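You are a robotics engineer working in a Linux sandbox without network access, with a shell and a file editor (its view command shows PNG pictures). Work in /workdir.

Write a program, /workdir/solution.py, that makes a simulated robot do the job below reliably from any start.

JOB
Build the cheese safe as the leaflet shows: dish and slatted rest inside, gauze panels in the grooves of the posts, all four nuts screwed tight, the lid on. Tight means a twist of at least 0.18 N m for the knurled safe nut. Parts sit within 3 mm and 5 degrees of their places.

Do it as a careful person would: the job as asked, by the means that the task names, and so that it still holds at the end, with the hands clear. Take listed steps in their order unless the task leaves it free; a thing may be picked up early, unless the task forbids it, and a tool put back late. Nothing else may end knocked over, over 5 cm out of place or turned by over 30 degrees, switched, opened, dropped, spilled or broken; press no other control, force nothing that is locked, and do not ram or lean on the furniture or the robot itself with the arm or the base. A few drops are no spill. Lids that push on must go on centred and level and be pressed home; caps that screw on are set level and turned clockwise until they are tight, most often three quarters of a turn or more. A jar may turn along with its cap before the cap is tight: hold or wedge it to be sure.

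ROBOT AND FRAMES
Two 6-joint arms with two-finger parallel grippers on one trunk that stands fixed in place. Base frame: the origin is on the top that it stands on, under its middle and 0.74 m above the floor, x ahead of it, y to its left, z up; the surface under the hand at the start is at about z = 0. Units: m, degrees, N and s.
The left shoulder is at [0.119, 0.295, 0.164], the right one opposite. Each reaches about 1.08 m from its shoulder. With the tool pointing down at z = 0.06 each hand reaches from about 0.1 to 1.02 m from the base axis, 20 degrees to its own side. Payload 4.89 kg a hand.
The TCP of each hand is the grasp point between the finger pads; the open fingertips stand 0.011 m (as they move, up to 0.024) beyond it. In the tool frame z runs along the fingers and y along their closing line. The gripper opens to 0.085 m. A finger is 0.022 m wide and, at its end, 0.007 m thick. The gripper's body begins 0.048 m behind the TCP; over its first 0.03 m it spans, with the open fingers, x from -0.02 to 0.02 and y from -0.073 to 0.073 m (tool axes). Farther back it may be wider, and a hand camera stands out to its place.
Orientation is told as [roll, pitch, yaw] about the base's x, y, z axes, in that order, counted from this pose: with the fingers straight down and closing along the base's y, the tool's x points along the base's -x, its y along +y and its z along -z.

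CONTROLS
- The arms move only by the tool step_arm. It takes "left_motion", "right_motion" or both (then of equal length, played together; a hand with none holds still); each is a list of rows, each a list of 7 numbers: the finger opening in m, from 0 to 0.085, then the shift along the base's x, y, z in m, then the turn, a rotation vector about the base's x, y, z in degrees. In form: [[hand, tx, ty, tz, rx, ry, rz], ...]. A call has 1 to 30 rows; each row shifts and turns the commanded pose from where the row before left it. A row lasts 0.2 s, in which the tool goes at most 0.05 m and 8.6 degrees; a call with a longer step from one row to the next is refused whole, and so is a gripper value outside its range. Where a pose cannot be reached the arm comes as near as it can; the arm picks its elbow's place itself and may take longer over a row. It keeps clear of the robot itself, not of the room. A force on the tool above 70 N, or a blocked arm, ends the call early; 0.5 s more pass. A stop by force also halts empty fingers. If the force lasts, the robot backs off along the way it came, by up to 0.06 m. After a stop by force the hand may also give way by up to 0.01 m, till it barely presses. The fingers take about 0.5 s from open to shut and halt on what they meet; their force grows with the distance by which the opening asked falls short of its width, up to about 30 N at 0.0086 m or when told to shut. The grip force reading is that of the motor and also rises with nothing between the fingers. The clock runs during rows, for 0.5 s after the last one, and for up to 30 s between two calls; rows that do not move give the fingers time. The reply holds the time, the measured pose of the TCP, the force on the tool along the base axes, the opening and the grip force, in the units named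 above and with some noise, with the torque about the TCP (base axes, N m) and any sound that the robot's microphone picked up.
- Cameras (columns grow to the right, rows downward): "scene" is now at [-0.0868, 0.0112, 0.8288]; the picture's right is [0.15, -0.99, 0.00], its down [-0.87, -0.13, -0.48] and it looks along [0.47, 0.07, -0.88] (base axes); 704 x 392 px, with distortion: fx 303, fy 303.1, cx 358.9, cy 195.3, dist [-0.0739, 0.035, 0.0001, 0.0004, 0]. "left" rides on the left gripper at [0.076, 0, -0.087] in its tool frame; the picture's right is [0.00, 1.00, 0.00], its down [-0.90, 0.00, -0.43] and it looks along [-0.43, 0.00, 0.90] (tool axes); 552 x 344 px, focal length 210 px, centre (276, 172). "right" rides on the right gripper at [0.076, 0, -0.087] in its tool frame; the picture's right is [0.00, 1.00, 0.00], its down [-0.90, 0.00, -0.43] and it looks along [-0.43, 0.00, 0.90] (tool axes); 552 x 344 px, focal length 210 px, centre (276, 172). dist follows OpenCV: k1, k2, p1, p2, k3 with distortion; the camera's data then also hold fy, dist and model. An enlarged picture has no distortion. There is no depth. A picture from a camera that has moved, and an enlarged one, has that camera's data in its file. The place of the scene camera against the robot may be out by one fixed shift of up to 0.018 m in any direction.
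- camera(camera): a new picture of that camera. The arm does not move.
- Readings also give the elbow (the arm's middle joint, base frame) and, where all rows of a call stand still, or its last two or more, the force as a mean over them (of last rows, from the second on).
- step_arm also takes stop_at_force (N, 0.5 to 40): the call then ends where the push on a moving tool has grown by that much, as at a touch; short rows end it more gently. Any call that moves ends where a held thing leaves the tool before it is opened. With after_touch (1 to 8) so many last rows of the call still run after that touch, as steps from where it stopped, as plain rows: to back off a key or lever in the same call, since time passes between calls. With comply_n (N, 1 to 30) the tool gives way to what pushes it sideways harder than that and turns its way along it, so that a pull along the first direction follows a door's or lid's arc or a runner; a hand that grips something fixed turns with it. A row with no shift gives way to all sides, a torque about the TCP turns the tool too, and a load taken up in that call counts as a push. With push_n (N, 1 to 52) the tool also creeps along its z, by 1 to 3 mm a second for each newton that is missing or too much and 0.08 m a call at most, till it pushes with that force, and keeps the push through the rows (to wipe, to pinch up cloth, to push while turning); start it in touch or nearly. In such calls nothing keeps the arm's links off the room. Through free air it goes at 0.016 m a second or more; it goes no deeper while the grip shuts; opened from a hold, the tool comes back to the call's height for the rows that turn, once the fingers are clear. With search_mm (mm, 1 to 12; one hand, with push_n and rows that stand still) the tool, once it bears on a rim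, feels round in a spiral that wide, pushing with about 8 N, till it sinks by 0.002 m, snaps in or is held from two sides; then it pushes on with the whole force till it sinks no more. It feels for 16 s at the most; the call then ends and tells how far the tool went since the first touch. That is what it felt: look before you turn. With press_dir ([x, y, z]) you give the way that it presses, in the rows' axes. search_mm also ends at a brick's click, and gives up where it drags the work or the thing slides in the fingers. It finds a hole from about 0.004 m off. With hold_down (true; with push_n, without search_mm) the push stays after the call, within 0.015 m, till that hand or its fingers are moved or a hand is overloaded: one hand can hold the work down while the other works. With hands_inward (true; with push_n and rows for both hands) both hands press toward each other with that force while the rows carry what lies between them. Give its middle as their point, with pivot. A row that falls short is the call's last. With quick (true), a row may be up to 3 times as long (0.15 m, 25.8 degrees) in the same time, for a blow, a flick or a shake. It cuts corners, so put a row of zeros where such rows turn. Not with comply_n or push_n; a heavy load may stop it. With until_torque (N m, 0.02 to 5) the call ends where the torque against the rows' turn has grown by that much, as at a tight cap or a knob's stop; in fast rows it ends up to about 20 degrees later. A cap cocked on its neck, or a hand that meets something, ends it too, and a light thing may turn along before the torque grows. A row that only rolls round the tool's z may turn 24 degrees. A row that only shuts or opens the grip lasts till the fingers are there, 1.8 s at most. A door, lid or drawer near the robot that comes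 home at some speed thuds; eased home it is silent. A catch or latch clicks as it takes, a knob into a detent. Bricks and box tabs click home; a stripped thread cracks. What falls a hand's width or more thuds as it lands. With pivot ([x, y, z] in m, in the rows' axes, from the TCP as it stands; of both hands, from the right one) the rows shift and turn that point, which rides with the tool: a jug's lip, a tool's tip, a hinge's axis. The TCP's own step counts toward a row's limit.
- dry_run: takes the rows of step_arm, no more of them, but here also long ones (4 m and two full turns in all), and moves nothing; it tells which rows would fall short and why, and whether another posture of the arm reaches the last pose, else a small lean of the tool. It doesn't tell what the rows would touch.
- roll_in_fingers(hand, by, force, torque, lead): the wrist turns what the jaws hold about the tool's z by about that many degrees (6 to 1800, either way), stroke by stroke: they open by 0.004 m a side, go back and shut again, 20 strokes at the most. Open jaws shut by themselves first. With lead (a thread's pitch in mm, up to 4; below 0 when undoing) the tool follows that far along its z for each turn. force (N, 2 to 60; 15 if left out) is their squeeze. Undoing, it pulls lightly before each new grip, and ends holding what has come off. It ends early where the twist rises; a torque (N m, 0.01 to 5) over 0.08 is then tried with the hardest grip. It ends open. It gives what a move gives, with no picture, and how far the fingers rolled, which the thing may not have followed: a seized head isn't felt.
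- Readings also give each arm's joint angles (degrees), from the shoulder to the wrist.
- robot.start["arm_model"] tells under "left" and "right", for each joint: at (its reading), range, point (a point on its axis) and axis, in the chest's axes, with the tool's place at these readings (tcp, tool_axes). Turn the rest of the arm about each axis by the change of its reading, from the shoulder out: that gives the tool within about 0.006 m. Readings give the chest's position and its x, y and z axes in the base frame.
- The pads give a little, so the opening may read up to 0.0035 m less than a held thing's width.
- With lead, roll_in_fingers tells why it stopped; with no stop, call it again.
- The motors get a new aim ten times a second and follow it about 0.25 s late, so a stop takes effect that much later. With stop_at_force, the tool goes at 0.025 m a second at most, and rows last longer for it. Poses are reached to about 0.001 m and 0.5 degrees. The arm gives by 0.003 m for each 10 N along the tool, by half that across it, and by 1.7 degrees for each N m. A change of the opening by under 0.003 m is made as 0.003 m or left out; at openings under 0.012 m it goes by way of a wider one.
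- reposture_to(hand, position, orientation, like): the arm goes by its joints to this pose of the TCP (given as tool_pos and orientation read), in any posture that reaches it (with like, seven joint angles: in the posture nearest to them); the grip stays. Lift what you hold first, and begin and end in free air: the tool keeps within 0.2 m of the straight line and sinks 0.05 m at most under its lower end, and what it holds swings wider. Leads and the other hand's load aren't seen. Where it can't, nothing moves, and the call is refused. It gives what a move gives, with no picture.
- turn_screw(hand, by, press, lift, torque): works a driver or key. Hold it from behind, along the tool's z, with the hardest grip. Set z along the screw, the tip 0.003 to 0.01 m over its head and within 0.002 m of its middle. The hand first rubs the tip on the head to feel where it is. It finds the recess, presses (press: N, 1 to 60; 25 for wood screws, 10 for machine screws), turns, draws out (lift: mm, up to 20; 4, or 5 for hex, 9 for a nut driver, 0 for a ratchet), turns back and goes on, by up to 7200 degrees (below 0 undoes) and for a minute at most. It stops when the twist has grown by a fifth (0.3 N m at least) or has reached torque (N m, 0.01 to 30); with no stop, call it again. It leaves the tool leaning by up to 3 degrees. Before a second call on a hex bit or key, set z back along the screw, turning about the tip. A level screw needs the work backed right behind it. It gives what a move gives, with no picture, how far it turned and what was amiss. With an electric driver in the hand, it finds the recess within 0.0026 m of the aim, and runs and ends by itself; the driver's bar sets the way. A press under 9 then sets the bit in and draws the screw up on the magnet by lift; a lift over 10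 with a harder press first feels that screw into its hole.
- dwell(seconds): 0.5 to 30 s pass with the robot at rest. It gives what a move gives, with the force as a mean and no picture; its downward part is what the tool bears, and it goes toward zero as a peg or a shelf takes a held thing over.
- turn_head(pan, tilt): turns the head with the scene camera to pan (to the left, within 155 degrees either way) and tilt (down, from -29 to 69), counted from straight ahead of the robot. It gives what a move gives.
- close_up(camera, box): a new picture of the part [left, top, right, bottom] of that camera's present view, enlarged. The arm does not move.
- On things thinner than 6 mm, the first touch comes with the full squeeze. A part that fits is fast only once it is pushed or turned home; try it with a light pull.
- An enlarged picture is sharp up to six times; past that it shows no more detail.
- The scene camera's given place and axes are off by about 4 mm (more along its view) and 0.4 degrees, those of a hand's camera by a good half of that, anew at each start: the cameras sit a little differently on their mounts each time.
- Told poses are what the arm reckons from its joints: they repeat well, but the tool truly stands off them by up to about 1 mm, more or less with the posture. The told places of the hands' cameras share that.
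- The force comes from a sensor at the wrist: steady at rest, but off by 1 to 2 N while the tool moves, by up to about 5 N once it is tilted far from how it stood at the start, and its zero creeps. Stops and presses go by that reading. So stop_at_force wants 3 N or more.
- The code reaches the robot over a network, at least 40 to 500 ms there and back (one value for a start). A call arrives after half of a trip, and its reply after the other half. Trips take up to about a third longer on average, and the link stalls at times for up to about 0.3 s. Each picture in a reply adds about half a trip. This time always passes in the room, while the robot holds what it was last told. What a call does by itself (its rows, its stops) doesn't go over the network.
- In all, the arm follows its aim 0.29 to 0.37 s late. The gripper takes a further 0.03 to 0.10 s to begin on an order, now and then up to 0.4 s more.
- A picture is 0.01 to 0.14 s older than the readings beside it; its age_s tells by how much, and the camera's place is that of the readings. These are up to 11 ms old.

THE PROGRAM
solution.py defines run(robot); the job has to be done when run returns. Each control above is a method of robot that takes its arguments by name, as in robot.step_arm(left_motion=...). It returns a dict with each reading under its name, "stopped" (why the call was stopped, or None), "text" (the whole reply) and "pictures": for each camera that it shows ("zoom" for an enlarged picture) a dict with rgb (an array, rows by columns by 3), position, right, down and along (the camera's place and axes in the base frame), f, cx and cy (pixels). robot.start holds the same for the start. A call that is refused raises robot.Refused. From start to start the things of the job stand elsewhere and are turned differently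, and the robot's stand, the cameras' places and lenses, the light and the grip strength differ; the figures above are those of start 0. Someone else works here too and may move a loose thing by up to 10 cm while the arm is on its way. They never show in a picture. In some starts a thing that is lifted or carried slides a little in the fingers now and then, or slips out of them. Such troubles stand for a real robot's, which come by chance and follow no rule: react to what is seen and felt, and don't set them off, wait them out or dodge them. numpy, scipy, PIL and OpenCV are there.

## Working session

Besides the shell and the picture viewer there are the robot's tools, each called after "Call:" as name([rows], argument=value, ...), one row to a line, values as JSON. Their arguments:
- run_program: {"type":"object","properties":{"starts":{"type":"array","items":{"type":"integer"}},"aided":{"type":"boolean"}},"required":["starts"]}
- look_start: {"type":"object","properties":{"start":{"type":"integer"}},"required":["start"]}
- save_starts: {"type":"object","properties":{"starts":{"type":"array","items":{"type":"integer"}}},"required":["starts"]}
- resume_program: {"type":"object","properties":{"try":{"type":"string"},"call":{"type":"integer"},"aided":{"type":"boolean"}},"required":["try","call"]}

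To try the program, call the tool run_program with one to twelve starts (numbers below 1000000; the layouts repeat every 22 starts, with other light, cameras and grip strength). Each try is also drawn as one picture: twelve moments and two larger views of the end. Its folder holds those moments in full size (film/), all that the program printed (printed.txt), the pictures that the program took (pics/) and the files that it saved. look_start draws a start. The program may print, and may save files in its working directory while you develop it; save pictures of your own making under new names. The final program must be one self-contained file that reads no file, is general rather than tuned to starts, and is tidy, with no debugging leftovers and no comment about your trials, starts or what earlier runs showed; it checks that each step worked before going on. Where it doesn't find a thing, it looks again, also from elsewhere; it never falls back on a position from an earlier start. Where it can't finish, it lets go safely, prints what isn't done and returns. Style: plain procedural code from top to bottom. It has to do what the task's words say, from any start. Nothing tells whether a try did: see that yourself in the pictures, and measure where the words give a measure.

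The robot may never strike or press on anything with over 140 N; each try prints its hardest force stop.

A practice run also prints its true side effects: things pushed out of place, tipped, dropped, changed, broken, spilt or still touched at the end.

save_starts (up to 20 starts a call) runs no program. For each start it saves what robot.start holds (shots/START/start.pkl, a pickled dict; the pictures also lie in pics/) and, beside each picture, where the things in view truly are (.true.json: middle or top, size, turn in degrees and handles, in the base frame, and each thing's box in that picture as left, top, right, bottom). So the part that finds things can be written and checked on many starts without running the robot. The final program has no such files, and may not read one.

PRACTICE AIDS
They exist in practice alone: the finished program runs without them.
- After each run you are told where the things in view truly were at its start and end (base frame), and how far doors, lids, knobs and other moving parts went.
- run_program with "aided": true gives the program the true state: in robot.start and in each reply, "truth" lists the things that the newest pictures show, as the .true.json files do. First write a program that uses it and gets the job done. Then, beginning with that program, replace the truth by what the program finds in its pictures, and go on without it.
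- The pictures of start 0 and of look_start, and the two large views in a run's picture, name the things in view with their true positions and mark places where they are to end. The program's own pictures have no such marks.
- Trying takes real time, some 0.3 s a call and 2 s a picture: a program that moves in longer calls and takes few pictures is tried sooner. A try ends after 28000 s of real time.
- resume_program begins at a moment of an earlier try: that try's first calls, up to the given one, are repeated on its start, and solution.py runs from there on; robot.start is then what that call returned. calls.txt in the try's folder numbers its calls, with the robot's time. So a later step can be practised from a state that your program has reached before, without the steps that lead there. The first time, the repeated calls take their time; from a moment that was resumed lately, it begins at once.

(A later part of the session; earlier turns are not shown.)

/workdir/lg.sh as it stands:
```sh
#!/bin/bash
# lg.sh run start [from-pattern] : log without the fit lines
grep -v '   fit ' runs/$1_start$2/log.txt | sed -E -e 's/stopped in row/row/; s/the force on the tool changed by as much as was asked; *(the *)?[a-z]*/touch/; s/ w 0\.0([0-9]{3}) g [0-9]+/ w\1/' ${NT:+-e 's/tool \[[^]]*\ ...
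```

View /workdir/runs/041_start287/film.png

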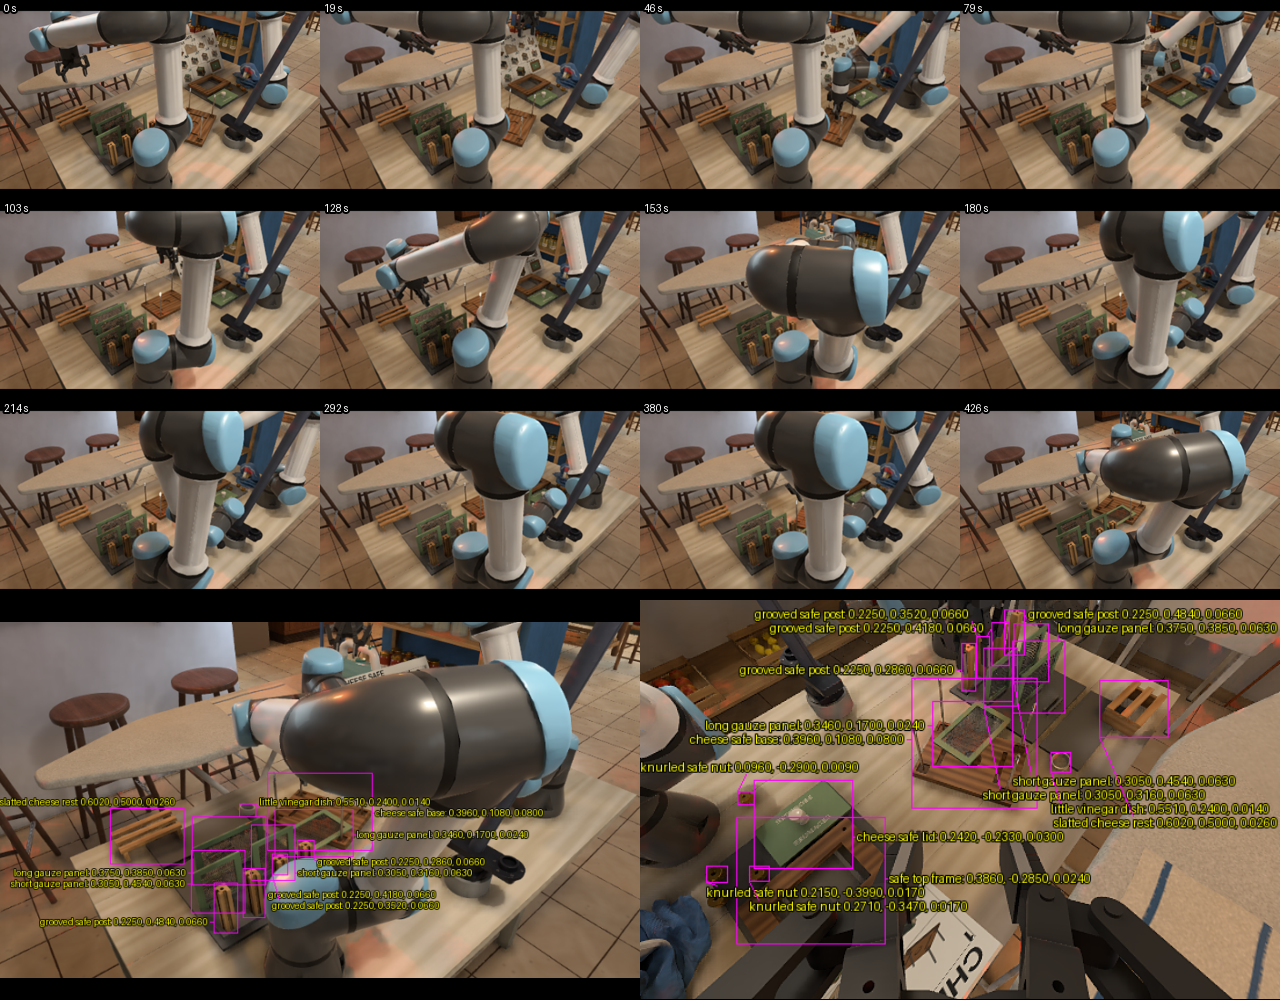

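```bash
cd /workdir && W=250 ./lg.sh 041 287 "RESULT levered" | grep -v -E "option|kept|chunk| plan long 1 cost" | head -40; awk '$2+0>=300' runs/041_start287/calls.txt | tr '\n' ';' | cut -c1-1500; python3 -c "
from PIL import Image
import glob
fs=sorted(glob.glob('runs/041_start287/pics/*.png'))[-12:]
print(fs)
o=Image.new('RGB',(500*4,350*3))
for i,f in enumerate(fs): o.paste(Image.open(f).convert('RGB').resize((500,350)),(500*(i%4),350*(i//4)))
o.save('v/p287.png')"
```

```text
 242.1 RESULT levered mode 1
 249.0 inspected long 1 2 [212.6 -78.9 87.4 | 53.5 -89.8 171.2] 0.47 hunt [0.34 0.1  0.07]
 249.0 STATE long 1 [ 0.251 -0.041  0.088] [212.6 -78.9 87.4 | 53.5 -89.8 171.2] TRUE [([0.252, -0.04, 0.087], 135.0, 90)]
 249.0 RESULT tilt 90 mode 1
 302.2 at grasp long 1 [-0.3 -0.2 0.8 | 0.3 0.2 0.0] tool [294.8 2.8 99.3 | -0.7 50.1 44.7] F [0.3, -0.6, 2.1] T [0.19, -0.1, -0.06] w220
 303.3 closed tool [294.8 2.9 99.4 | -0.7 50.1 44.7] F [0.0, -0.8, 2.9] T [0.25, -0.12, -0.07] w060
 321.5 DROPPED long 1 [146.7 152.4 19.1 | -40.4 0.7 -90.4]
 329.1 inspected long 1 2 [142.6 145.6 24.2 | 89.7 0.7 97.0] 0.66 hunt [0.46 0.27 0.2 ]
 329.1 STATE long 1 [0.197 0.152 0.024] [142.6 145.6 24.2 | 89.7 0.7 97.0] TRUE [([0.197, 0.152, 0.024], -83.0, 90)]
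 329.1 CHECKPOINT flat long 1 call 143 wall 1401 cpu 115
 329.1 MODE 2
 329.1 lever plan right long 1 cost 1.59 [ 8.6e+01  7.8e+01 -2.0e-02] length 0.175 stop [201.6 164.0 46.9 | -30.0 0.0 -38.0] touch [218.9 -28.8 52.5 | 22.0 0.0 7.0]
 329.1 shove plan right long 1 [184.7 249.2 45.5 | -0.7 -0.3 7.0] [ 0.012 -0.099 -0.   ]
 360.8 LEEWAY 0.004
 360.8 LEEWAY 0.009
 360.8 LEEWAY 0.009
 360.8 RESULT TROUBLE mode 2 the right arm has no clear way
 369.3 inspected long 1 2 [142.9 145.6 23.1 | 89.7 0.2 97.1] 0.67 hunt [0.45 0.19 0.18]
 369.3 STATE long 1 [0.197 0.152 0.023] [142.9 145.6 23.1 | 89.7 0.2 97.1] TRUE [([0.197, 0.152, 0.024], -83.0, 90)]
 369.3 RESULT tilt 90 mode 2
 369.3 CHECKPOINT flat long 1 call 152 wall 1654 cpu 219
 369.3 MODE 0
 369.3 lever plan left long 1 cost 1.44 [6.3e+01 6.9e+01 1.2e-02] length 0.109 stop [238.6 157.6 47.8 | 0.0 -30.0 -172.9] touch [118.2 142.6 51.4 | 22.0 0.0 -82.9]
 369.3 shove plan left long 1 [264.8 160.9 46.0 | -0.2 -0.3 7.1] [-0.03  -0.004 -0.   ]
 385.0 LEEWAY 0.004
 393.4 RESULT TROUBLE mode 0 the long 1 is not where it was
 402.5 inspected long 1 2 [243.1 162.3 25.4 | -12.1 -8.9 113.2] 0.13 hunt [-0.02 -0.05 -0.08]
 414.1 spots []
 414.1 inspected long 1 2 [290.9 167.2 24.0 | 89.1 0.4 92.7] 0.74 hunt [0.44 0.25 0.23]
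 414.1 inspected long 1 2 [284.7 169.5 43.3 | 79.9 15.6 87.5] 0.25 hunt [0.44 0.25 0.23]
 414.1 inspected long 1 2 [292.2 147.2 37.9 | 88.3 -18.4 93.0] 0.28 hunt [0.44 0.25 0.23]
 426.1 inspected long 1 2 [291.5 167.1 23.2 | 89.6 0.3 93.0] 0.62 hunt [0.49 0.19 0.18]
 426.1 LOCATED long 1 [0.346 0.17  0.024] tilt 90 TRUE [([0.346, 0.17, 0.024], -87.0, 90)]
 426.1 STATE long 1 [0.346 0.17  0.024] [291.5 167.1 23.2 | 89.6 0.3 93.0] TRUE [([0.346, 0.17, 0.024], -87.0, 90)]
 426.1 RESULT tilt 90 mode 0
131 302.2 s step_arm;132 303.3 s step_arm;133 306.0 s step_arm;134 314.6 s step_arm;135 317.9 s step_arm;136 319.6 s step_arm;137 321.5 s step_arm;138 322.2 s dry_run;139 324.9 s step_arm;140 325.0 s close_up;141 325.6 s dry_run;142 329.1 s step_arm;143 329.2 s close_up;144 360.8 s step_arm;145 362.0 s step_arm;146 364.5 s step_arm;147 365.0 s dry_run;148 366.7 s step_arm;149 366.8 s close_up;150 367.2 s dry_run;151 369.3 s step_arm;152 369.4 s close_up;153 380.2 s dry_run;154 383.9 s step_arm;155 385.0 s step_arm;156 393.4 s step_arm;157 393.5 s close_up;158 395.0 s step_arm;159 397.7 s step_arm;160 398.1 s dry_run;161 399.8 s step_arm;162 399.9 s close_up;163 400.4 s dry_run;164 402.5 s step_arm;165 402.6 s close_up;166 409.6 s dry_run;167 411.6 s step_arm;168 411.7 s close_up;169 412.1 s dry_run;170 414.1 s step_arm;171 414.2 s camera;172 420.8 s dry_run;173 422.7 s step_arm;174 422.8 s close_up;175 423.4 s dry_run;176 426.1 s step_arm;177 426.2 s close_up;
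['runs/041_start287/pics/158_zoom.png', 'runs/041_start287/pics/170_zoom.png', 'runs/041_start287/pics/173_zoom.png', 'runs/041_start287/pics/180_zoom.png', 'runs/041_start287/pics/183_zoom.png', 'runs/041_start287/pics/189_zoom.png', 'runs/041_start287/pics/194_zoom.png', 'runs/041_start287/pics/198_zoom.png', 'runs/041_start287/pics/201_zoom.png', 'runs/041_start287/pics/204_left.png', 'runs/041_start287/pics/208_zoom.png', 'runs/041_start287/pics/211_zoom.png']
```

View /workdir/v/p287.png

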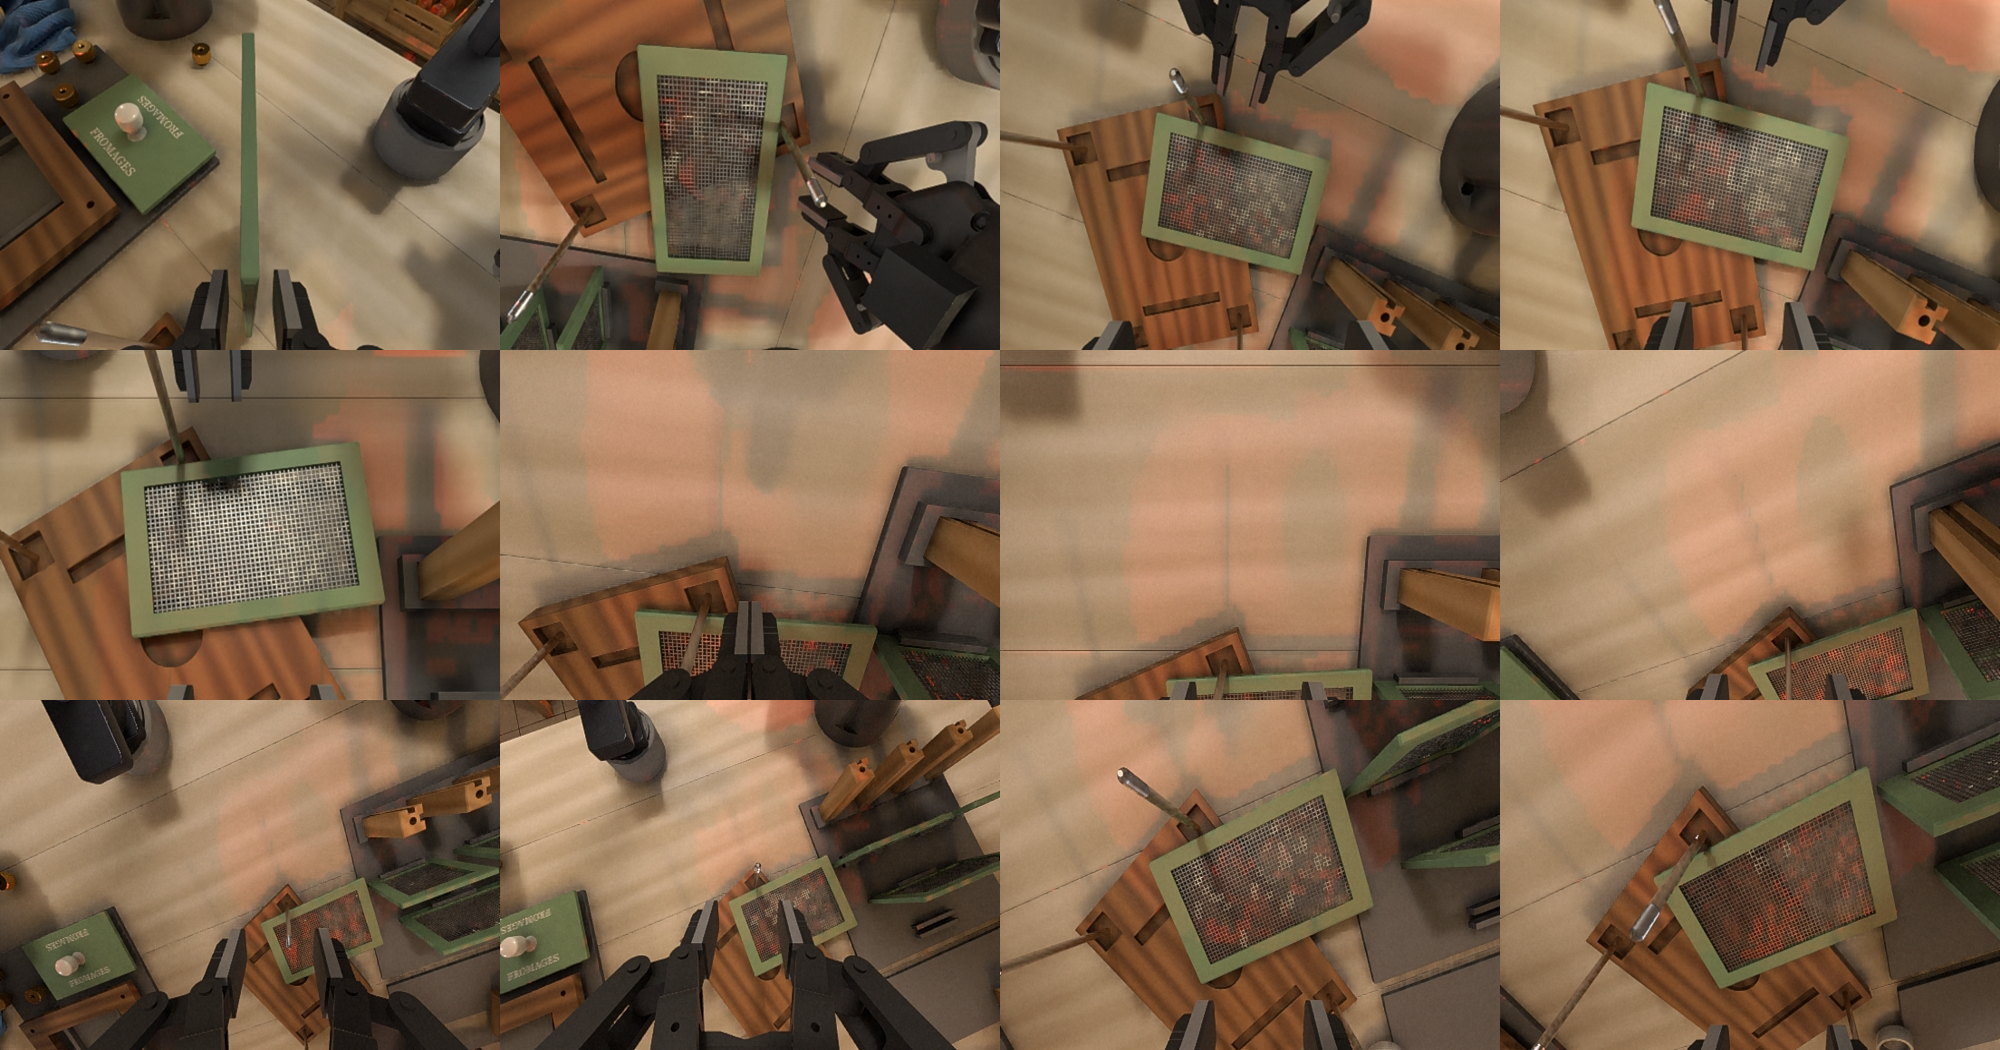

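```bash
cd /workdir; wc -l src/*.py; cat src/f_hand.py
```

```text
   110 src/a_head.py
   180 src/b_shapes.py
   370 src/c_arm.py
   456 src/d_see.py
   282 src/e_find.py
   640 src/f_hand.py
   257 src/g_steps.py
    31 src/z_run.py
  2326 total
# ---------------------------------------------------------------- choosing a grasp

ANY_WAY, STEEPEST = range(0, 360, 20), 72
LEANS = [0] + [sign * lean for lean in (15, 28, 40, 52, 65, 80, 95, 110, 125, 140, 155, 170) for sign in (-1, 1)]

# For each kind: points between the pads, the usual one first, how far the fingertips go beyond them, the part's width
# there, the opening for the approach, and the hand's possible turns about the part.
GRIPS = {
    "dish": ([(0, 0, 0.0145)], 0.006, 0.042, 0.058, ANY_WAY),
    "rest": ([(0, 0, 0.040)], 0.007, 0.018, 0.026, (0, 180)),
    "post": ([(0, 0, z) for z in (0.102, 0.08, 0.058)], 0.010, 0.024, 0.040, (0, 90, 180, 270)),
    "long": ([(x, 0, 0.101) for x in (0, 0.05, -0.05)] + [(x, 0, z) for x in (0.076, -0.076) for z in (0.097, 0.055)],
             0.009, 0.006, 0.022, (0, 180)),
    "short": ([(x, 0, 0.101) for x in (0, 0.022, -0.022)] + [(x, 0, z) for x in (0.043, -0.043) for z in (0.097, 0.055)],
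              0.009, 0.006, 0.022, (0, 180)),
    "frame": ([(0, 0.0625, 0.006), (0, -0.0625, 0.006)], 0.008, 0.035, 0.043, (0, 180)),
    "lid": ([(0, 0, 0.036)], 0.010, 0.026, 0.044, (0, 90, 180, 270)),
    "nut": ([(0, 0, 0.0105)], 0.0075, 0.0265, 0.038, ANY_WAY),
}


def grasp_pose(kind, point, yaw, lean, back=0.0, aside=0.0):
    """The tool's pose in the part's axes."""
    _, beyond, width, _, _ = GRIPS[kind]
    R = pointing(yaw, lean)
    beyond -= back + 0.008 * min(abs(np.sin(np.radians(lean))), 0.6)
    return pose(turn(yaw * Z) @ point - (tip_reach(width) - beyond) * R[:, 2] + aside * R[:, 0], R)


def slim_hold(kind, grasp):
    """The cost of a grasp whose pads cover little of a round part's flank."""
    _, _, middle, _, _, half, _ = SHAPES[kind]["solids"][0]
    flank = apply(inverse(grasp), np.linspace(middle - half, middle + half, 24)[:, None] * Z)
    covered = (np.abs(flank[:, 0]) < 0.009) & (flank[:, 2] < tip_reach(GRIPS[kind][2]) - 0.0005)
    return 300 * max(0.009 - 2 * half * covered.mean(), 0)


def backed_off(T, by):
    """A tool pose farther up, in a direction that keeps the fingers on either side of what is between them."""
    return shifted(T, by * unit(Z - T[2, 1] * T[:3, 1]))


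def awkwardness(hand, T):
    """The cost of a tool pose: nothing for fingers down with the last joint in its middle, without end when out of reach."""
    lean = angle_between(T[:3, 2], -Z)
    p = lean < STEEPEST and posture(hand, T)
    return lean / 50 + abs(p["roll"]) / 400 if p and abs(p["roll"]) < ROLL_LIMIT - 8 else np.inf


def cramp(hand, T, width, rise, ignore):
    """The cost of little room round the hand at a pose and on its way up from there; without end where it would touch."""
    room = clearance(hand, [T], width, ignore, load=False) + 0.01
    if room > 0.0105:
        room = min(room, clearance(hand, [backed_off(T, h) for h in (0.02, rise / 2, rise)], width, ignore, load=False) + 0.004)
    return max(0.02 - room, 0) * 60 if room > 0.0105 else np.inf


def best_place(hand, kind, grasp, places, rise):
    """Of a part's possible places, the number of the one that the hand reaches best with this grasp, and its cost."""
    best = (np.inf, None)
    for cost, k in sorted((awkwardness(hand, place @ grasp), k) for k, place in enumerate(places)):
        if cost < best[0]:
            best = min(best, (cost + cramp(hand, places[k] @ grasp, GRIPS[kind][2] + 0.009, rise, []), k), key=lambda b: b[0])
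    return best


def whim():
    """A chance cost that grows with each miss, so that a grasp which has failed is not tried for ever."""
    return now["missed"] * now["chance"].random()


def can_reach(hand, T):
    """Whether the hand has a clear way to a grasp."""
    way = route(hand, backed_off(T, 0.04))
    return way is not None and is_taken(hand, way + [backed_off(T, -0.002)])


def plan_grasp(hand, name, places, rise):
    """The best grasp with which the hand can both take the part where it is and set it in one of these places, or None."""
    kind = things[name]["kind"]
    points, _, _, wide, yaws = GRIPS[kind]
    parts = [things[name]["pose"]] + ([things[name]["pose"] @ OVERTURNS[kind]] if kind in OVERTURNS else [])
    body, queue = placed(SHAPES[kind]["solids"], np.eye(4)), []
    ways_up = {tuple(np.round(place[2, :3], 1)): place[:3, :3] for place in places}.values()
    shifts = list(itertools.product((0, 0.0025, 0.005), (0, -0.003, 0.003, -0.006, 0.006) if kind in ROUND else (0,)))
    for part, point, yaw, lean in itertools.product(parts, points, yaws, LEANS):
        grasp = grasp_pose(kind, point, yaw, lean)
        blind = kind == "long" and lean > -15
        unusual = np.linalg.norm(np.abs(point) - np.abs(points[0]))
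        cost = awkwardness(hand, part @ grasp) + lean / 500 + 1.5 * blind + 40 * unusual + whim()
        to_set = min(angle_between(up @ grasp[:3, 2], -Z) for up in ways_up)
        for back, aside in shifts if cost < np.inf and to_set < STEEPEST else ():
            grasp = grasp_pose(kind, point, yaw, lean, back, aside)
            to_take = cost + 150 * back + 50 * abs(aside) + (slim_hold(kind, grasp) if kind in ROUND else 0)
            heapq.heappush(queue, (to_take + to_set / 50, len(queue), to_take, grasp, part))
    while queue and queue[0][0] < np.inf:
        cost, number, to_take, grasp, part = heapq.heappop(queue)
        if to_take is None:
            log("plan", name, "cost %.2f" % cost, show(grasp @ pose(R=DOWN)))
            if can_reach(hand, part @ grasp):
                things[name]["pose"] = part
                return grasp
        elif solid_gap(moved(grasp, hand_spheres(wide)), body) > 0.0005:
            cost = to_take + cramp(hand, part @ grasp, wide, 0.06, [name])
            if cost < np.inf:
                heapq.heappush(queue, (cost + best_place(hand, kind, grasp, places, rise)[0], number, None, grasp, part))
    return None


# ---------------------------------------------------------------- taking and setting down

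def side_view(hand, name):
    """The idle hand's picture of a held part, set right by where that camera sees the safe. None when it does not see it."""
    safe = things["safe"]["pose"]
    seen, share = fits("safe", safe, [picture(OTHER[hand], bounds("safe", safe, 0.008))], (0.002,) * 3 + (0.15,) * 3, ["safe"])
    if share < 0.8 * GOOD:
        return None
    pic = picture(OTHER[hand], bounds(things[name]["kind"], things[name]["pose"], 0.015))
    pic["told"] = safe @ inverse(seen) @ pic["told"]
    log("side view", show(inverse(safe) @ seen), "%.2f" % share)
    return pic


def measure_held(hand):
    """Finds how the part sits between the fingers, over the safe: about as before, or, where it has slid, anew."""
    held = now["held"][hand]
    name = held["name"]
    kind, before = things[name]["kind"], things[name]["pose"]
    pics = [pic for pic in (picture(hand, bounds(kind, before, 0.008)), side_view(hand, name)) if pic]
    T, sag, spin = tool(hand), 1.2 if kind in ("frame", "lid") else 0.4, 1.5 if kind == "lid" else 0.3
    options = {"axes": T[:3, :3], "about": apply(T, (0, 0, 0.012))}
    part, share = fits(kind, before, pics, (0.001, 0.0005, 0.001, sag, sag, spin), [name], **options)
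    slid, slid_share = fits(kind, before, pics, (0.003, 0.0005, 0.004, sag, 4.0, spin), [name], **options)
    log("held", name, show(inverse(T) @ part @ inverse(held["pose"])), "%.2f" % share, "wide", show(inverse(T) @ slid @ inverse(held["pose"])), "%.2f" % slid_share, "SLID" * int(slid_share > share + 0.03))
    if slid_share > share + (0.03 if len(pics) > 1 else 0.1):
        part, share = slid, slid_share
    if share > 0.8 * GOOD:
        held["pose"], things[name]["pose"] = inverse(T) @ part, part
    keep_pics(name, pics)  # dev


def reach_for(hand, name, grasp):
    """Brings the open fingers to a pose at a part, after a last look from just above it."""
    first = things[name]["pose"]
    travel(hand, backed_off(first @ grasp, 0.04))
    seen = measure(hand, name, 0.003)
    if seen and apart(first, things[name]["pose"])[0] > 0.0015:
        send(hand, line(tool(hand), backed_off(things[name]["pose"] @ grasp, 0.04)))
        seen = measure(hand, name, 0.0015)
    if not seen:
        raise Missed("the %s is not where it was" % name)
    goal = things[name]["pose"] @ grasp
    send(hand, line(tool(hand), backed_off(goal, 0.036)), still=1)
    if not creep(hand, goal, 0.003, 5.0):
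        send(hand, [backed_off(tool(hand), 0.0012)])
    log("at grasp", name, show(inverse(goal) @ tool(hand)), state(hand))
    if apart(tool(hand), goal)[0] > 0.0045:
        send(hand, line(tool(hand), backed_off(goal, 0.04), 0.01))
        raise Missed("the fingers did not get round the %s" % name)


def take_up(hand, name, grasp):
    """Shuts the fingers on the part that lies between them and lifts it."""
    _, _, width, wide, _ = GRIPS[things[name]["kind"]]
    set_grip(hand, 0.0)
    log("closed", state(hand))
    if abs(opening(hand) + 0.0008 - width) > 0.0028:
        set_grip(hand, wide)
        send(hand, line(tool(hand), backed_off(tool(hand), 0.04), 0.01))
        raise Missed("the fingers did not get hold of the %s" % name)
    between = inverse(tool(hand)) @ things[name]["pose"]
    between[1, 3] -= apply(between, grasp[:3, 3])[1]
    now["held"][hand] = {"name": name, "pose": between, "width": width, "misses": 0}
    things[name]["from"] = things[name]["pose"]
    lift_clear(hand)


def let_go(hand, rise=0.04):
    """Opens the fingers a little and draws them off upward."""
    del things[now["held"][hand]["name"]]["from"]
    now["held"][hand] = None
    set_grip(hand, opening(hand) + 0.009)
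    send(hand, line(tool(hand), backed_off(tool(hand), rise), 0.012))


def spare_places(name, landings):
    """Poses in which a part can rest on the free ground between the robot and the safe."""
    kind, places = things[name]["kind"], []
    others = solids_of([other for other in things if other not in (name, "table")])
    for x, y, yaw, R in itertools.product((0.24, 0.18), (0, -0.1, 0.1), range(0, 360, 45), landings):
        T = pose(R=turn(yaw * Z) @ R)
        corners = bounds(kind, T, 0)
        T = shifted(T, (x, y + site()[1], -corners[:, 2].min()) - corners.mean(0) * (1, 1, 0))
        if solid_gap(moved(T, part_spheres(kind)), others) > 0.02:
            places.append(T)
    return places


def landings_of(kind):
    """The ways up in which a part may be set down, the best first: upright, on its side, upside down."""
    return [LANDINGS[:1], LANDINGS[4:] if kind in PANELS else LANDINGS[2:]] + [LANDINGS[1:2]] * (kind not in OVERTURNS)


def put_down(hand, wanted=()):
    """Sets the held part down: at a wanted pose, or where it came from or on free ground, upright if it can, or else right below."""
    held = now["held"][hand]
    spare = [place for landings in landings_of(things[held["name"]]["kind"]) for place in spare_places(held["name"], landings)]
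    spare.sort(key=lambda place: awkwardness(hand, place @ inverse(held["pose"])) + 2 * (tilt_of(place) > 5))
    home = [things[held["name"]]["from"]] if tilt_of(things[held["name"]]["from"]) < 5 else []
    for place in [*wanted, *(spare + home if things[held["name"]]["kind"] in ("post", *PANELS) else home + spare), None]:
        if place is None:
            creep(hand, raised(tool(hand), -tool(hand)[2, 3]), 0.004, 4.0)
            break
        goal = place @ inverse(held["pose"])
        way = clearance(hand, [raised(goal, 0.03)]) > 0 and (route(hand, raised(goal, 0.03)) or detour(hand, raised(goal, 0.03)))
        if way and is_taken(hand, way):
            travel(hand, raised(goal, 0.03), way)
            creep(hand, raised(goal, -0.004), 0.003, 4.0)
            break
    let_go(hand)


# ---------------------------------------------------------------- getting a fallen panel up

SCOOP_OPENING = 0.03

# The marks of the strokes that tip a panel up: its tilt, the fingers' pitch, and how far the fingertip is past its edge.
LEVERS = np.array([[(0, 68, 0), (0, 68, 0.0035), (15, 52, 0.0035), (35, low + 8, 0.0035), (50, low, 0.0035),
                    (high, low, 0.004), (high, low, 0.012), (high, high + 6, 0.012)] for low, high in ((21, 63), (32, 71))])


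def shelf():
    """The room in which a loose board lies beyond the rack."""
    return placed(np.array([box(0.215, 0.005, 0.075, 0.15, 0, TRAY_TOP)]), things["rack"]["pose"])


def plan_scoop(hand, name):
    """The best way to get a finger under a fallen panel's edge, or None.

    It is the grasp, the tool's poses beside and under the edge, all in the part's axes, and the shift that tips the panel up.
    """
    part, half = things[name]["pose"], SHAPES[things[name]["kind"]]["solids"][0, 3:6]
    up, options = np.copysign(Y, part[2, 1]), []
    for inward, share, pitch, roll, depth in itertools.product((Z, -Z, X, -X), (0, 0.3, -0.3, 0.6, -0.6), (35, 45, 55), (1, -1), (0.014, 0.009, 0.006)):
        along, ahead = np.cross(up, inward), part[:3, :3] @ inward
        edge, angle = (Z + share * along - inward) * half, pitch + np.degrees(np.arcsin(ahead[2]))
        grasp = pose(edge + (depth - tip_reach(2 * half[1])) * inward, np.c_[roll * along, roll * up, inward])
        under = pose(edge - up * half + 0.0015 * inward, turn(angle * along)) @ shifted(grasp, SCOOP_OPENING / 2 * up - edge)
        beside = shifted(under, -(depth * np.cos(np.radians(angle)) + 0.005) * inward)
        lift = 2 * abs(inward @ half) * (ahead - (part @ under)[:3, 2]) + 0.012 * unit(ahead * (1, 1, 0)) - 0.004 * Z
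        cost = awkwardness(hand, part @ under) + angle / 25 - 100 * depth + abs(share) + 12 * abs(inward[0]) * half[0] + whim()
        if 10 < angle < 60 and abs(part[2, :3] @ along) < 0.25 and abs(part[2, 1]) > 0.85 and cost < np.inf:
            options.append((cost, len(options), grasp, beside, under, lift))
    for cost, _, grasp, beside, under, lift in sorted(options):
        way = [shifted(part @ under, t * lift) for t in (0, 0.5, 1)]
        room = min(clearance(hand, way, ignore=[name]), solid_gap(moved(part @ beside, hand_spheres(SCOOP_OPENING)), shelf()))
        if room > 0.0005 and cramp(hand, part @ beside, None, 0.06, [name]) < np.inf and can_reach(hand, part @ beside):
            log("scoop plan", name, "cost %.2f" % cost, show(grasp), "under", show(part @ under @ pose(R=DOWN)), "lift", np.round(lift, 3))
            return grasp, beside, under, lift
    return None


def take_tipped(hand, name, grasp):
    """Takes a panel whose raised edge lies between the open fingers; where that is a rail, it counts as the upper one."""
    if grasp[2, 2] > 0.5:
        grasp = inverse(OVERTURNS[things[name]["kind"]]) @ grasp
    things[name]["pose"] = tool(hand) @ inverse(grasp)
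    take_up(hand, name, grasp)


def scoop(hand, name):
    """Slips a finger under the edge of a fallen panel, tips the panel up and takes it. Returns False where there is no way."""
< truncated lines 283-371 >
...h_for(hand, name, shifted(stroke[0], sink_in - 0.005 * grasp[:3, 2]))
        part = things[name]["pose"]
        creep(hand, shifted(tool(hand), 0.02 * (part @ grasp)[:3, 2]), 0.002, 5.0)
        log("lever touch", show(inverse(part @ stroke[0]) @ tool(hand)), state(hand), "stop", state(other))
        part = shifted(part, (tool(hand) - part @ stroke[0])[:3, 3])
        send(hand, [part @ T for T in stroke[1:]], still=1, stop_at_force=30.0)
        log("levered", state(hand), "stop", state(other))
        take_tipped(hand, name, grasp)
    finally:
        send(other, line(tool(other), backed_off(tool(other), 0.04), 0.015))
        park(other)
    put_down(hand)
    return True


def plan_shove(hand, name):
    """The tool's pose behind an edge of a flat panel, and a push from there to where it can be tipped up. None when there is none.

    With leeway, any free push will do.
    """
    kind, part, options = things[name]["kind"], things[name]["pose"], []
    middle = middle_of(kind, part)
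    level = pose(middle, swing(part[:3, 1], np.copysign(Z, part[2, 1]))) @ shifted(part, -middle)
    others = joined([solids_of([other for other in things if other not in (name, "table")]), shelf()])
    edges = [(outward, list(itertools.islice(fingertips_behind(hand, name, part @ hinge_of(kind, part, outward)), 8))) for outward in (Z, -Z, X, -X)]
    for (outward, behind), slant in itertools.product(edges, (0, 18, -18)):
        ahead = -turn(slant * Z) @ level[:3, :3] @ outward
        for centimetres in range(1, 17):
            push = 0.01 * centimetres * ahead
            behind = [T for T in behind if clearance(hand, [shifted(T, push + 0.002 * Z)], 0.0, [name], alone=True) > 0]
            x, y, _ = middle + push - site()
            room = solid_gap(moved(shifted(level, push + 0.005 * ahead + 0.003 * Z), part_spheres(kind)), others)
            if not behind or room < 0 or not (-0.28 < x < 0.2 and -0.2 < y < 0.45):
                break
            options += [(centimetres + abs(slant) / 4 + 5 * whim(), behind[0], push)] * (centimetres in (3, 6, 10, 16))
    options = [option[1:] for option in sorted(options, key=lambda option: option[0])]
    good = (option for option in options[:16] if any(plan_lever(each, name, shifted(level, option[1])) for each in HANDS))
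    return next(good, options[now["chance"].integers(len(options))] if options and now["leeway"] else None)


def shove(hand, name):
    """Pushes a flat panel along the ground to where there is more room. Returns False where there is no way."""
    plan = plan_shove(hand, name)
    if plan is None:
        return False
    behind, push = plan
    log("shove plan", hand, name, show(behind @ pose(R=DOWN)), np.round(push, 3))
    work_with(hand)
    set_grip(hand, 0.0)
    reach_for(hand, name, inverse(things[name]["pose"]) @ raised(behind, -0.002))
    start = tool(hand)
    creep(hand, shifted(start, push + 0.004 * unit(push)), 0.005, 5.0)
    things[name]["pose"] = shifted(things[name]["pose"], (tool(hand) - start)[:3, 3] - 0.004 * unit(push))
    log("shoved", show(things[name]["pose"]), state(hand))
    send(hand, line(tool(hand), backed_off(shifted(tool(hand), -0.002 * unit(push)), 0.04), 0.015))
    return True


def raise_panel(name):
    """Stands a fallen panel up, or moves it to where that is easier, by the means least tried. Returns False where there is none."""
    means = [lever, scoop, shove] if abs(things[name]["pose"][2, 1]) > 0.97 else [scoop]
    for way, hand in itertools.product(sorted(means, key=now["tried"].count), HANDS):
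        now["tried"].append(way)
        if way(hand, name):
            return True
        now["tried"].pop()
    return False


# ---------------------------------------------------------------- setting a part into the safe

def aim(hand, place, height):
    """The tool pose that has the held part at this height over its place in the safe."""
    return raised(things["safe"]["pose"] @ place, height) @ inverse(now["held"][hand]["pose"])


def miss(hand, place):
    """Where the held part stands against its place, in the place's axes."""
    return inverse(things["safe"]["pose"] @ place) @ things[now["held"][hand]["name"]]["pose"]


def line_up(hand, place, height):
    """Holds the part over its place, measuring both the safe and the part."""
    travel(hand, aim(hand, place, height + 0.012))
    if measure(hand, "safe", 0.002) is None:
        raise Trouble("the safe is not where it was")
    measure_held(hand)
    send(hand, line(tool(hand), aim(hand, place, height)))
    measure(hand, "safe", 0.001)
    measure_held(hand)
    log("lined up", show(miss(hand, place)), "safe", show(things["safe"]["pose"]))


def sink(hand, place, height):
    """Lowers the held part through free air or along its guides, going on past a light rub."""
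    for limit in (8.0, 10.0, 12.0):
        if creep(hand, aim(hand, place, height), 0.005, limit) or miss(hand, place)[2, 3] < height + 0.003:
            return True
    return False


def wiggle(hand, place, radius):
    """Presses lightly and feels round in a spiral."""
    pressed, turns = aim(hand, place, miss(hand, place)[2, 3] - 0.0022), np.arange(28) * np.pi / 5
    send(hand, [shifted(pressed, radius * min(a / 8, 1) * np.array([np.cos(a), np.sin(a), 0])) for a in turns] + [pressed], still=1)


def enter(hand, place, entry):
    """Lowers the held part past the height where it meets a rim; where it lands on the rim, it feels round for the way in."""
    below = max(entry - 0.007, -0.002)
    for radius in (0.0018, 0.0024, 0.003, 0.004, None):
        through = creep(hand, aim(hand, place, below), 0.0015)
        log("entry %.0f radius" % (entry * 1e3), radius, through, show(miss(hand, place)), state(hand))
        if through or miss(hand, place)[2, 3] < entry - min(0.0032, 0.55 * entry):
            return True
        if radius is None:
            return False
        if radius > 0.002:
            send(hand, [aim(hand, place, entry + 0.004)])
            measure_held(hand)
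            creep(hand, aim(hand, place, below), 0.0015)
        wiggle(hand, place, radius)


def green_tip(pic, stile):
    """How far the lower corner of a panel's green end shows off its thought place, along and across the panel."""
    cell = 0.0001
    xs, ys = np.arange(-0.01, 0.006, cell), np.arange(-0.009, 0.009, cell)
    uv = project(pic, apply(stile, np.dstack([*np.meshgrid(xs, ys, indexing="ij"), np.zeros((len(xs), len(ys)))])))
    red, shown = sample(tints(pic)[..., 1], uv), in_frame(uv, 1)
    paint, wood = np.percentile(red[shown], (10, 85)) if shown.mean() > 0.3 else (0, 0)
    _, labels = cv2.connectedComponents(np.uint8((red < (paint + wood) / 2) & shown))
    green = (labels == labels[10, len(ys) // 2]) & (labels > 0)
    tip = np.count_nonzero(green.sum(1) * cell > 0.004)
    near_tip = green[tip - 9:tip - 3]
    if wood - paint < 0.2 or not 10 < tip < len(xs) - 3 or near_tip.sum(1).max() * cell > 0.0085:
        return np.zeros(3)
    across = ys[near_tip.nonzero()[1]].mean()
    is_end = shown[tip + 2, len(ys) // 2] and apply(inverse(stile), camera_of(pic)[:3, 3])[0] > xs[tip] + 0.002
    return np.array([(xs[tip] + 0.0005) * is_end, across, 0])


def sight_corner(hand, place, corner, entry):
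    """Corrects where the held panel is thought to be, from one close picture of its corner and of the post under it."""
    held, safe = now["held"][hand], things["safe"]["pose"]
    end, mouth = np.sign(corner[0]), apply(place, corner + np.sign(corner[0]) * 0.0075 * X + entry * Z)
    stile = things[held["name"]]["pose"] @ pose(corner, yaw=90 - 90 * end)
    pic = picture(hand, apply(safe, mouth + 0.02 * np.array(list(itertools.product((-1, 1), (-1, 1), (0, 1))))))
    post, share = fit("safe", safe, [pic], (0.001, 0.001, 0.0002, 0.01, 0.01, 0.01), ignore=["safe"],
                      keep=lambda points: (np.abs(points - mouth) < (0.014, 0.014, 0.002)).all(1))
    error = stile[:3, :3] @ green_tip(pic, stile) - (post - safe)[:3, 3] * (share > GOOD)
    log("corner", np.round(1e3 * stile[:3, :3] @ green_tip(pic, stile) @ (safe @ place)[:3, :3], 1), "post", np.round(1e3 * (post - safe)[:3, 3] @ (safe @ place)[:3, :3], 1), "%.2f" % share, "end", end)
    keep_pics("stuck", [pic])  # dev
    things[held["name"]]["pose"] = shifted(things[held["name"]]["pose"], error * (1, 1, 0))
    held["pose"] = inverse(tool(hand)) @ things[held["name"]]["pose"]


def enter_grooves(hand, place, entry):
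    """Sets a panel's one corner in its groove, draws that post outward with it, and swings the other corner down.

    Each corner feels from side to side as it goes; after a miss, the second one tries to one side.
    """
    held = now["held"][hand]
    end = np.sign(apply(inverse(held["pose"]), CAMERA[:3, 3])[0])
    corner = end * SHAPES[things[held["name"]]["kind"]]["solids"][0, 3] * X
    tilt = np.degrees(0.0035 / abs(corner[0]))

    def held_at(inset, depth, slope, near=0.0, far=0.0):
        R = turn(np.degrees((near - far) / (2 * corner[0])) * Z) @ turn(end * slope * Y)
        part = pose(corner + (-end * inset, near, entry - depth), R) @ pose(-corner)
        return things["safe"]["pose"] @ place @ part @ inverse(held["pose"])

    send(hand, line(tool(hand), held_at(0.002, -0.004, tilt), 0.005))
    sight_corner(hand, place, corner, entry)
    sways = np.sin(np.arange(1, 25) * np.pi / 4)
    first = [held_at(0.002, depth, tilt, 0.0017 * sway) for depth, sway in zip(np.linspace(-0.002, 0.0045, 24), sways)]
    over = [held_at(inset, 0.005, tilt) for inset in (0.001, 0, -0.001, -0.0017)]
    if not send(hand, first + over, still=0, stop_at_force=8.0):
        log("first corner False", show(miss(hand, place)), state(hand))
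        return False
    aside = (0, 0.0015, -0.0015, 0.0028, -0.0028, 0)[held["misses"]]
    held["misses"] += 1
    second = [held_at(-0.0017, 0.005 + 0.001 * t, tilt * (1 - t), 0, aside + 0.002 * sway) for t, sway in zip(np.linspace(0.05, 0.85, 24), sways)]
    down = [held_at(-0.0008, 0.007, 0), held_at(0, 0.008, 0)]
    ok = send(hand, second + down, still=1, stop_at_force=8.0)
    log("swung", ok, show(miss(hand, place)), state(hand))
    ok = ok and creep(hand, aim(hand, place, entry - 0.02), 0.002, 5.0)
    log("in grooves", ok, show(miss(hand, place)), state(hand))
    return ok


def lower(hand, place, entries):
    """Lowers the held part into its place, slowly at the heights where it enters something."""
    is_panel = things[now["held"][hand]["name"]]["kind"] in PANELS
    for entry in entries:
        if is_panel and not enter_grooves(hand, place, entry):
            return False
        if not is_panel and not (sink(hand, place, entry + 0.003) and enter(hand, place, entry)):
            return False
    home = np.clip(0.35 * entries[-1], 0.003, 0.007)
    if miss(hand, place)[2, 3] > home + 0.003 and not sink(hand, place, home + 0.001):
        return False
    for limit in (4.0, 8.0):
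        creep(hand, aim(hand, place, -0.006), limit=limit)
        log("seated", show(miss(hand, place)), state(hand))
        if miss(hand, place)[2, 3] < home:
            return True
        wiggle(hand, place, 0.0015)
    return False


def sits_in(hand, name, place):
    """Whether a picture, from here or from elsewhere, shows the part within a small distance of its place."""
    kind, pics = things[name]["kind"], []
    lean, spin = 0.25 if kind in ("post", *PANELS) else 1.0, 0.001 if kind in ROUND else 1.0
    for _ in range(3):
        measure(hand, "safe", 0.0015)
        there = things["safe"]["pose"] @ place
        pics.append(picture(hand, bounds(kind, there, 0.008)))
        T, share = fits(kind, there, pics[-1:], (0.001, 0.001, 0.002, lean, lean, spin), [name], axes=there[:3, :3])
        log("placed", name, show(inverse(there) @ T), "%.2f" % share)
        if share > GOOD and np.linalg.norm(middle_of(kind, T) - middle_of(kind, there)) < 0.003 and apart(T, there)[1] < 5:
            things[name]["pose"] = T
            return True
        if len(pics) == 3 or not look_at(hand, middle_of(kind, there), 0.14 + 1.3 * size_of(kind), pics, [name, "safe"]):
            return False


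def spin_down(hand, angle):
    """Runs a loose nut down its rod in long strokes of the wrist, ending early where it turns stiffly."""
    wide = now["grip"][hand]
    while angle > 100:
        first, axis = posture(hand, tool(hand))["roll"], tool(hand)[:3, 2]
        forth = [[0.016, 0, 0, 0, 0, 0, 0], [0.016, 0, 0, -0.001, 0, 0, 0]] + [[0.016, 0, 0, 0, *(STROKE / 13 * axis).tolist()]] * 13
        stopped = take_in(now["robot"].step_arm(**{hand + "_motion": forth}, until_torque=0.12))["stopped"]
        turned = first - posture(hand, tool(hand))["roll"]
        log("stroke", "%.0f" % turned, stopped, state(hand))
        angle -= max(turned, 100)
        if stopped and "left the tool" not in stopped:
            return
        if angle > 100:
            back = [[wide, 0, 0, 0, 0, 0, 0], [wide, 0, 0, 0.001, 0, 0, 0]] + [[wide, 0, 0, 0, *(-turned / 13 * axis).tolist()]] * 13
            take_in(now["robot"].step_arm(**{hand + "_motion": back}))


def round_nut(hand, seat, roll):
    """Brings the open fingers down round the nut on a rod, with the arm's last joint at this angle."""
    set_grip(hand, 0.036)
    grasps = [grasp_pose("nut", (0, 0, 0.0105), yaw, 0, 0.004) for yaw in range(0, 360, 4)]
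    grasp = min(grasps, key=lambda grasp: abs(posture(hand, things["safe"]["pose"] @ seat @ grasp)["roll"] - roll))
    travel(hand, raised(things["safe"]["pose"] @ seat @ grasp, 0.03))
    if not measure(hand, "safe", 0.002):
        raise Trouble("the safe is not where it was")
    goal = things["safe"]["pose"] @ seat @ grasp
    send(hand, line(tool(hand), raised(goal, 0.022)), still=0)
    creep(hand, goal, 0.004, 6.0)
    log("at nut", show(inverse(goal) @ tool(hand)), state(hand))


def screw_tight(hand, name, place):
    """Turns a nut that sits on its rod down onto the frame, until it is tight there. Returns its place."""
    seat = raised(place, -NUT_REST)
    round_nut(hand, seat, STROKE / 2)
    spin_down(hand, 6 * STROKE)
    for torque in TWISTS:
        reply = take_in(now["robot"].roll_in_fingers(hand=hand, by=720, force=25, torque=torque, lead=1000 * PITCH))
        log("rolled", reply.get("fingers rolled"), reply["stopped"], state(hand), reply.get("sound") or "")
        set_grip(hand, 0.04)
        send(hand, line(tool(hand), raised(tool(hand), 0.025), 0.015), still=1)
        if "torque asked for" in (reply["stopped"] or "") and sits_in(hand, name, seat):
            return seat
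        round_nut(hand, seat, 0)
    raise Trouble("the %s did not get tight" % name)


def build_in(name, place):
    """Makes a part that sits in its place a piece of the safe's shape."""
    now["built"][name] = (things.pop(name)["kind"], place)
    SHAPES["safe"] = merged([("base", np.eye(4)), *now["built"].values()])
```

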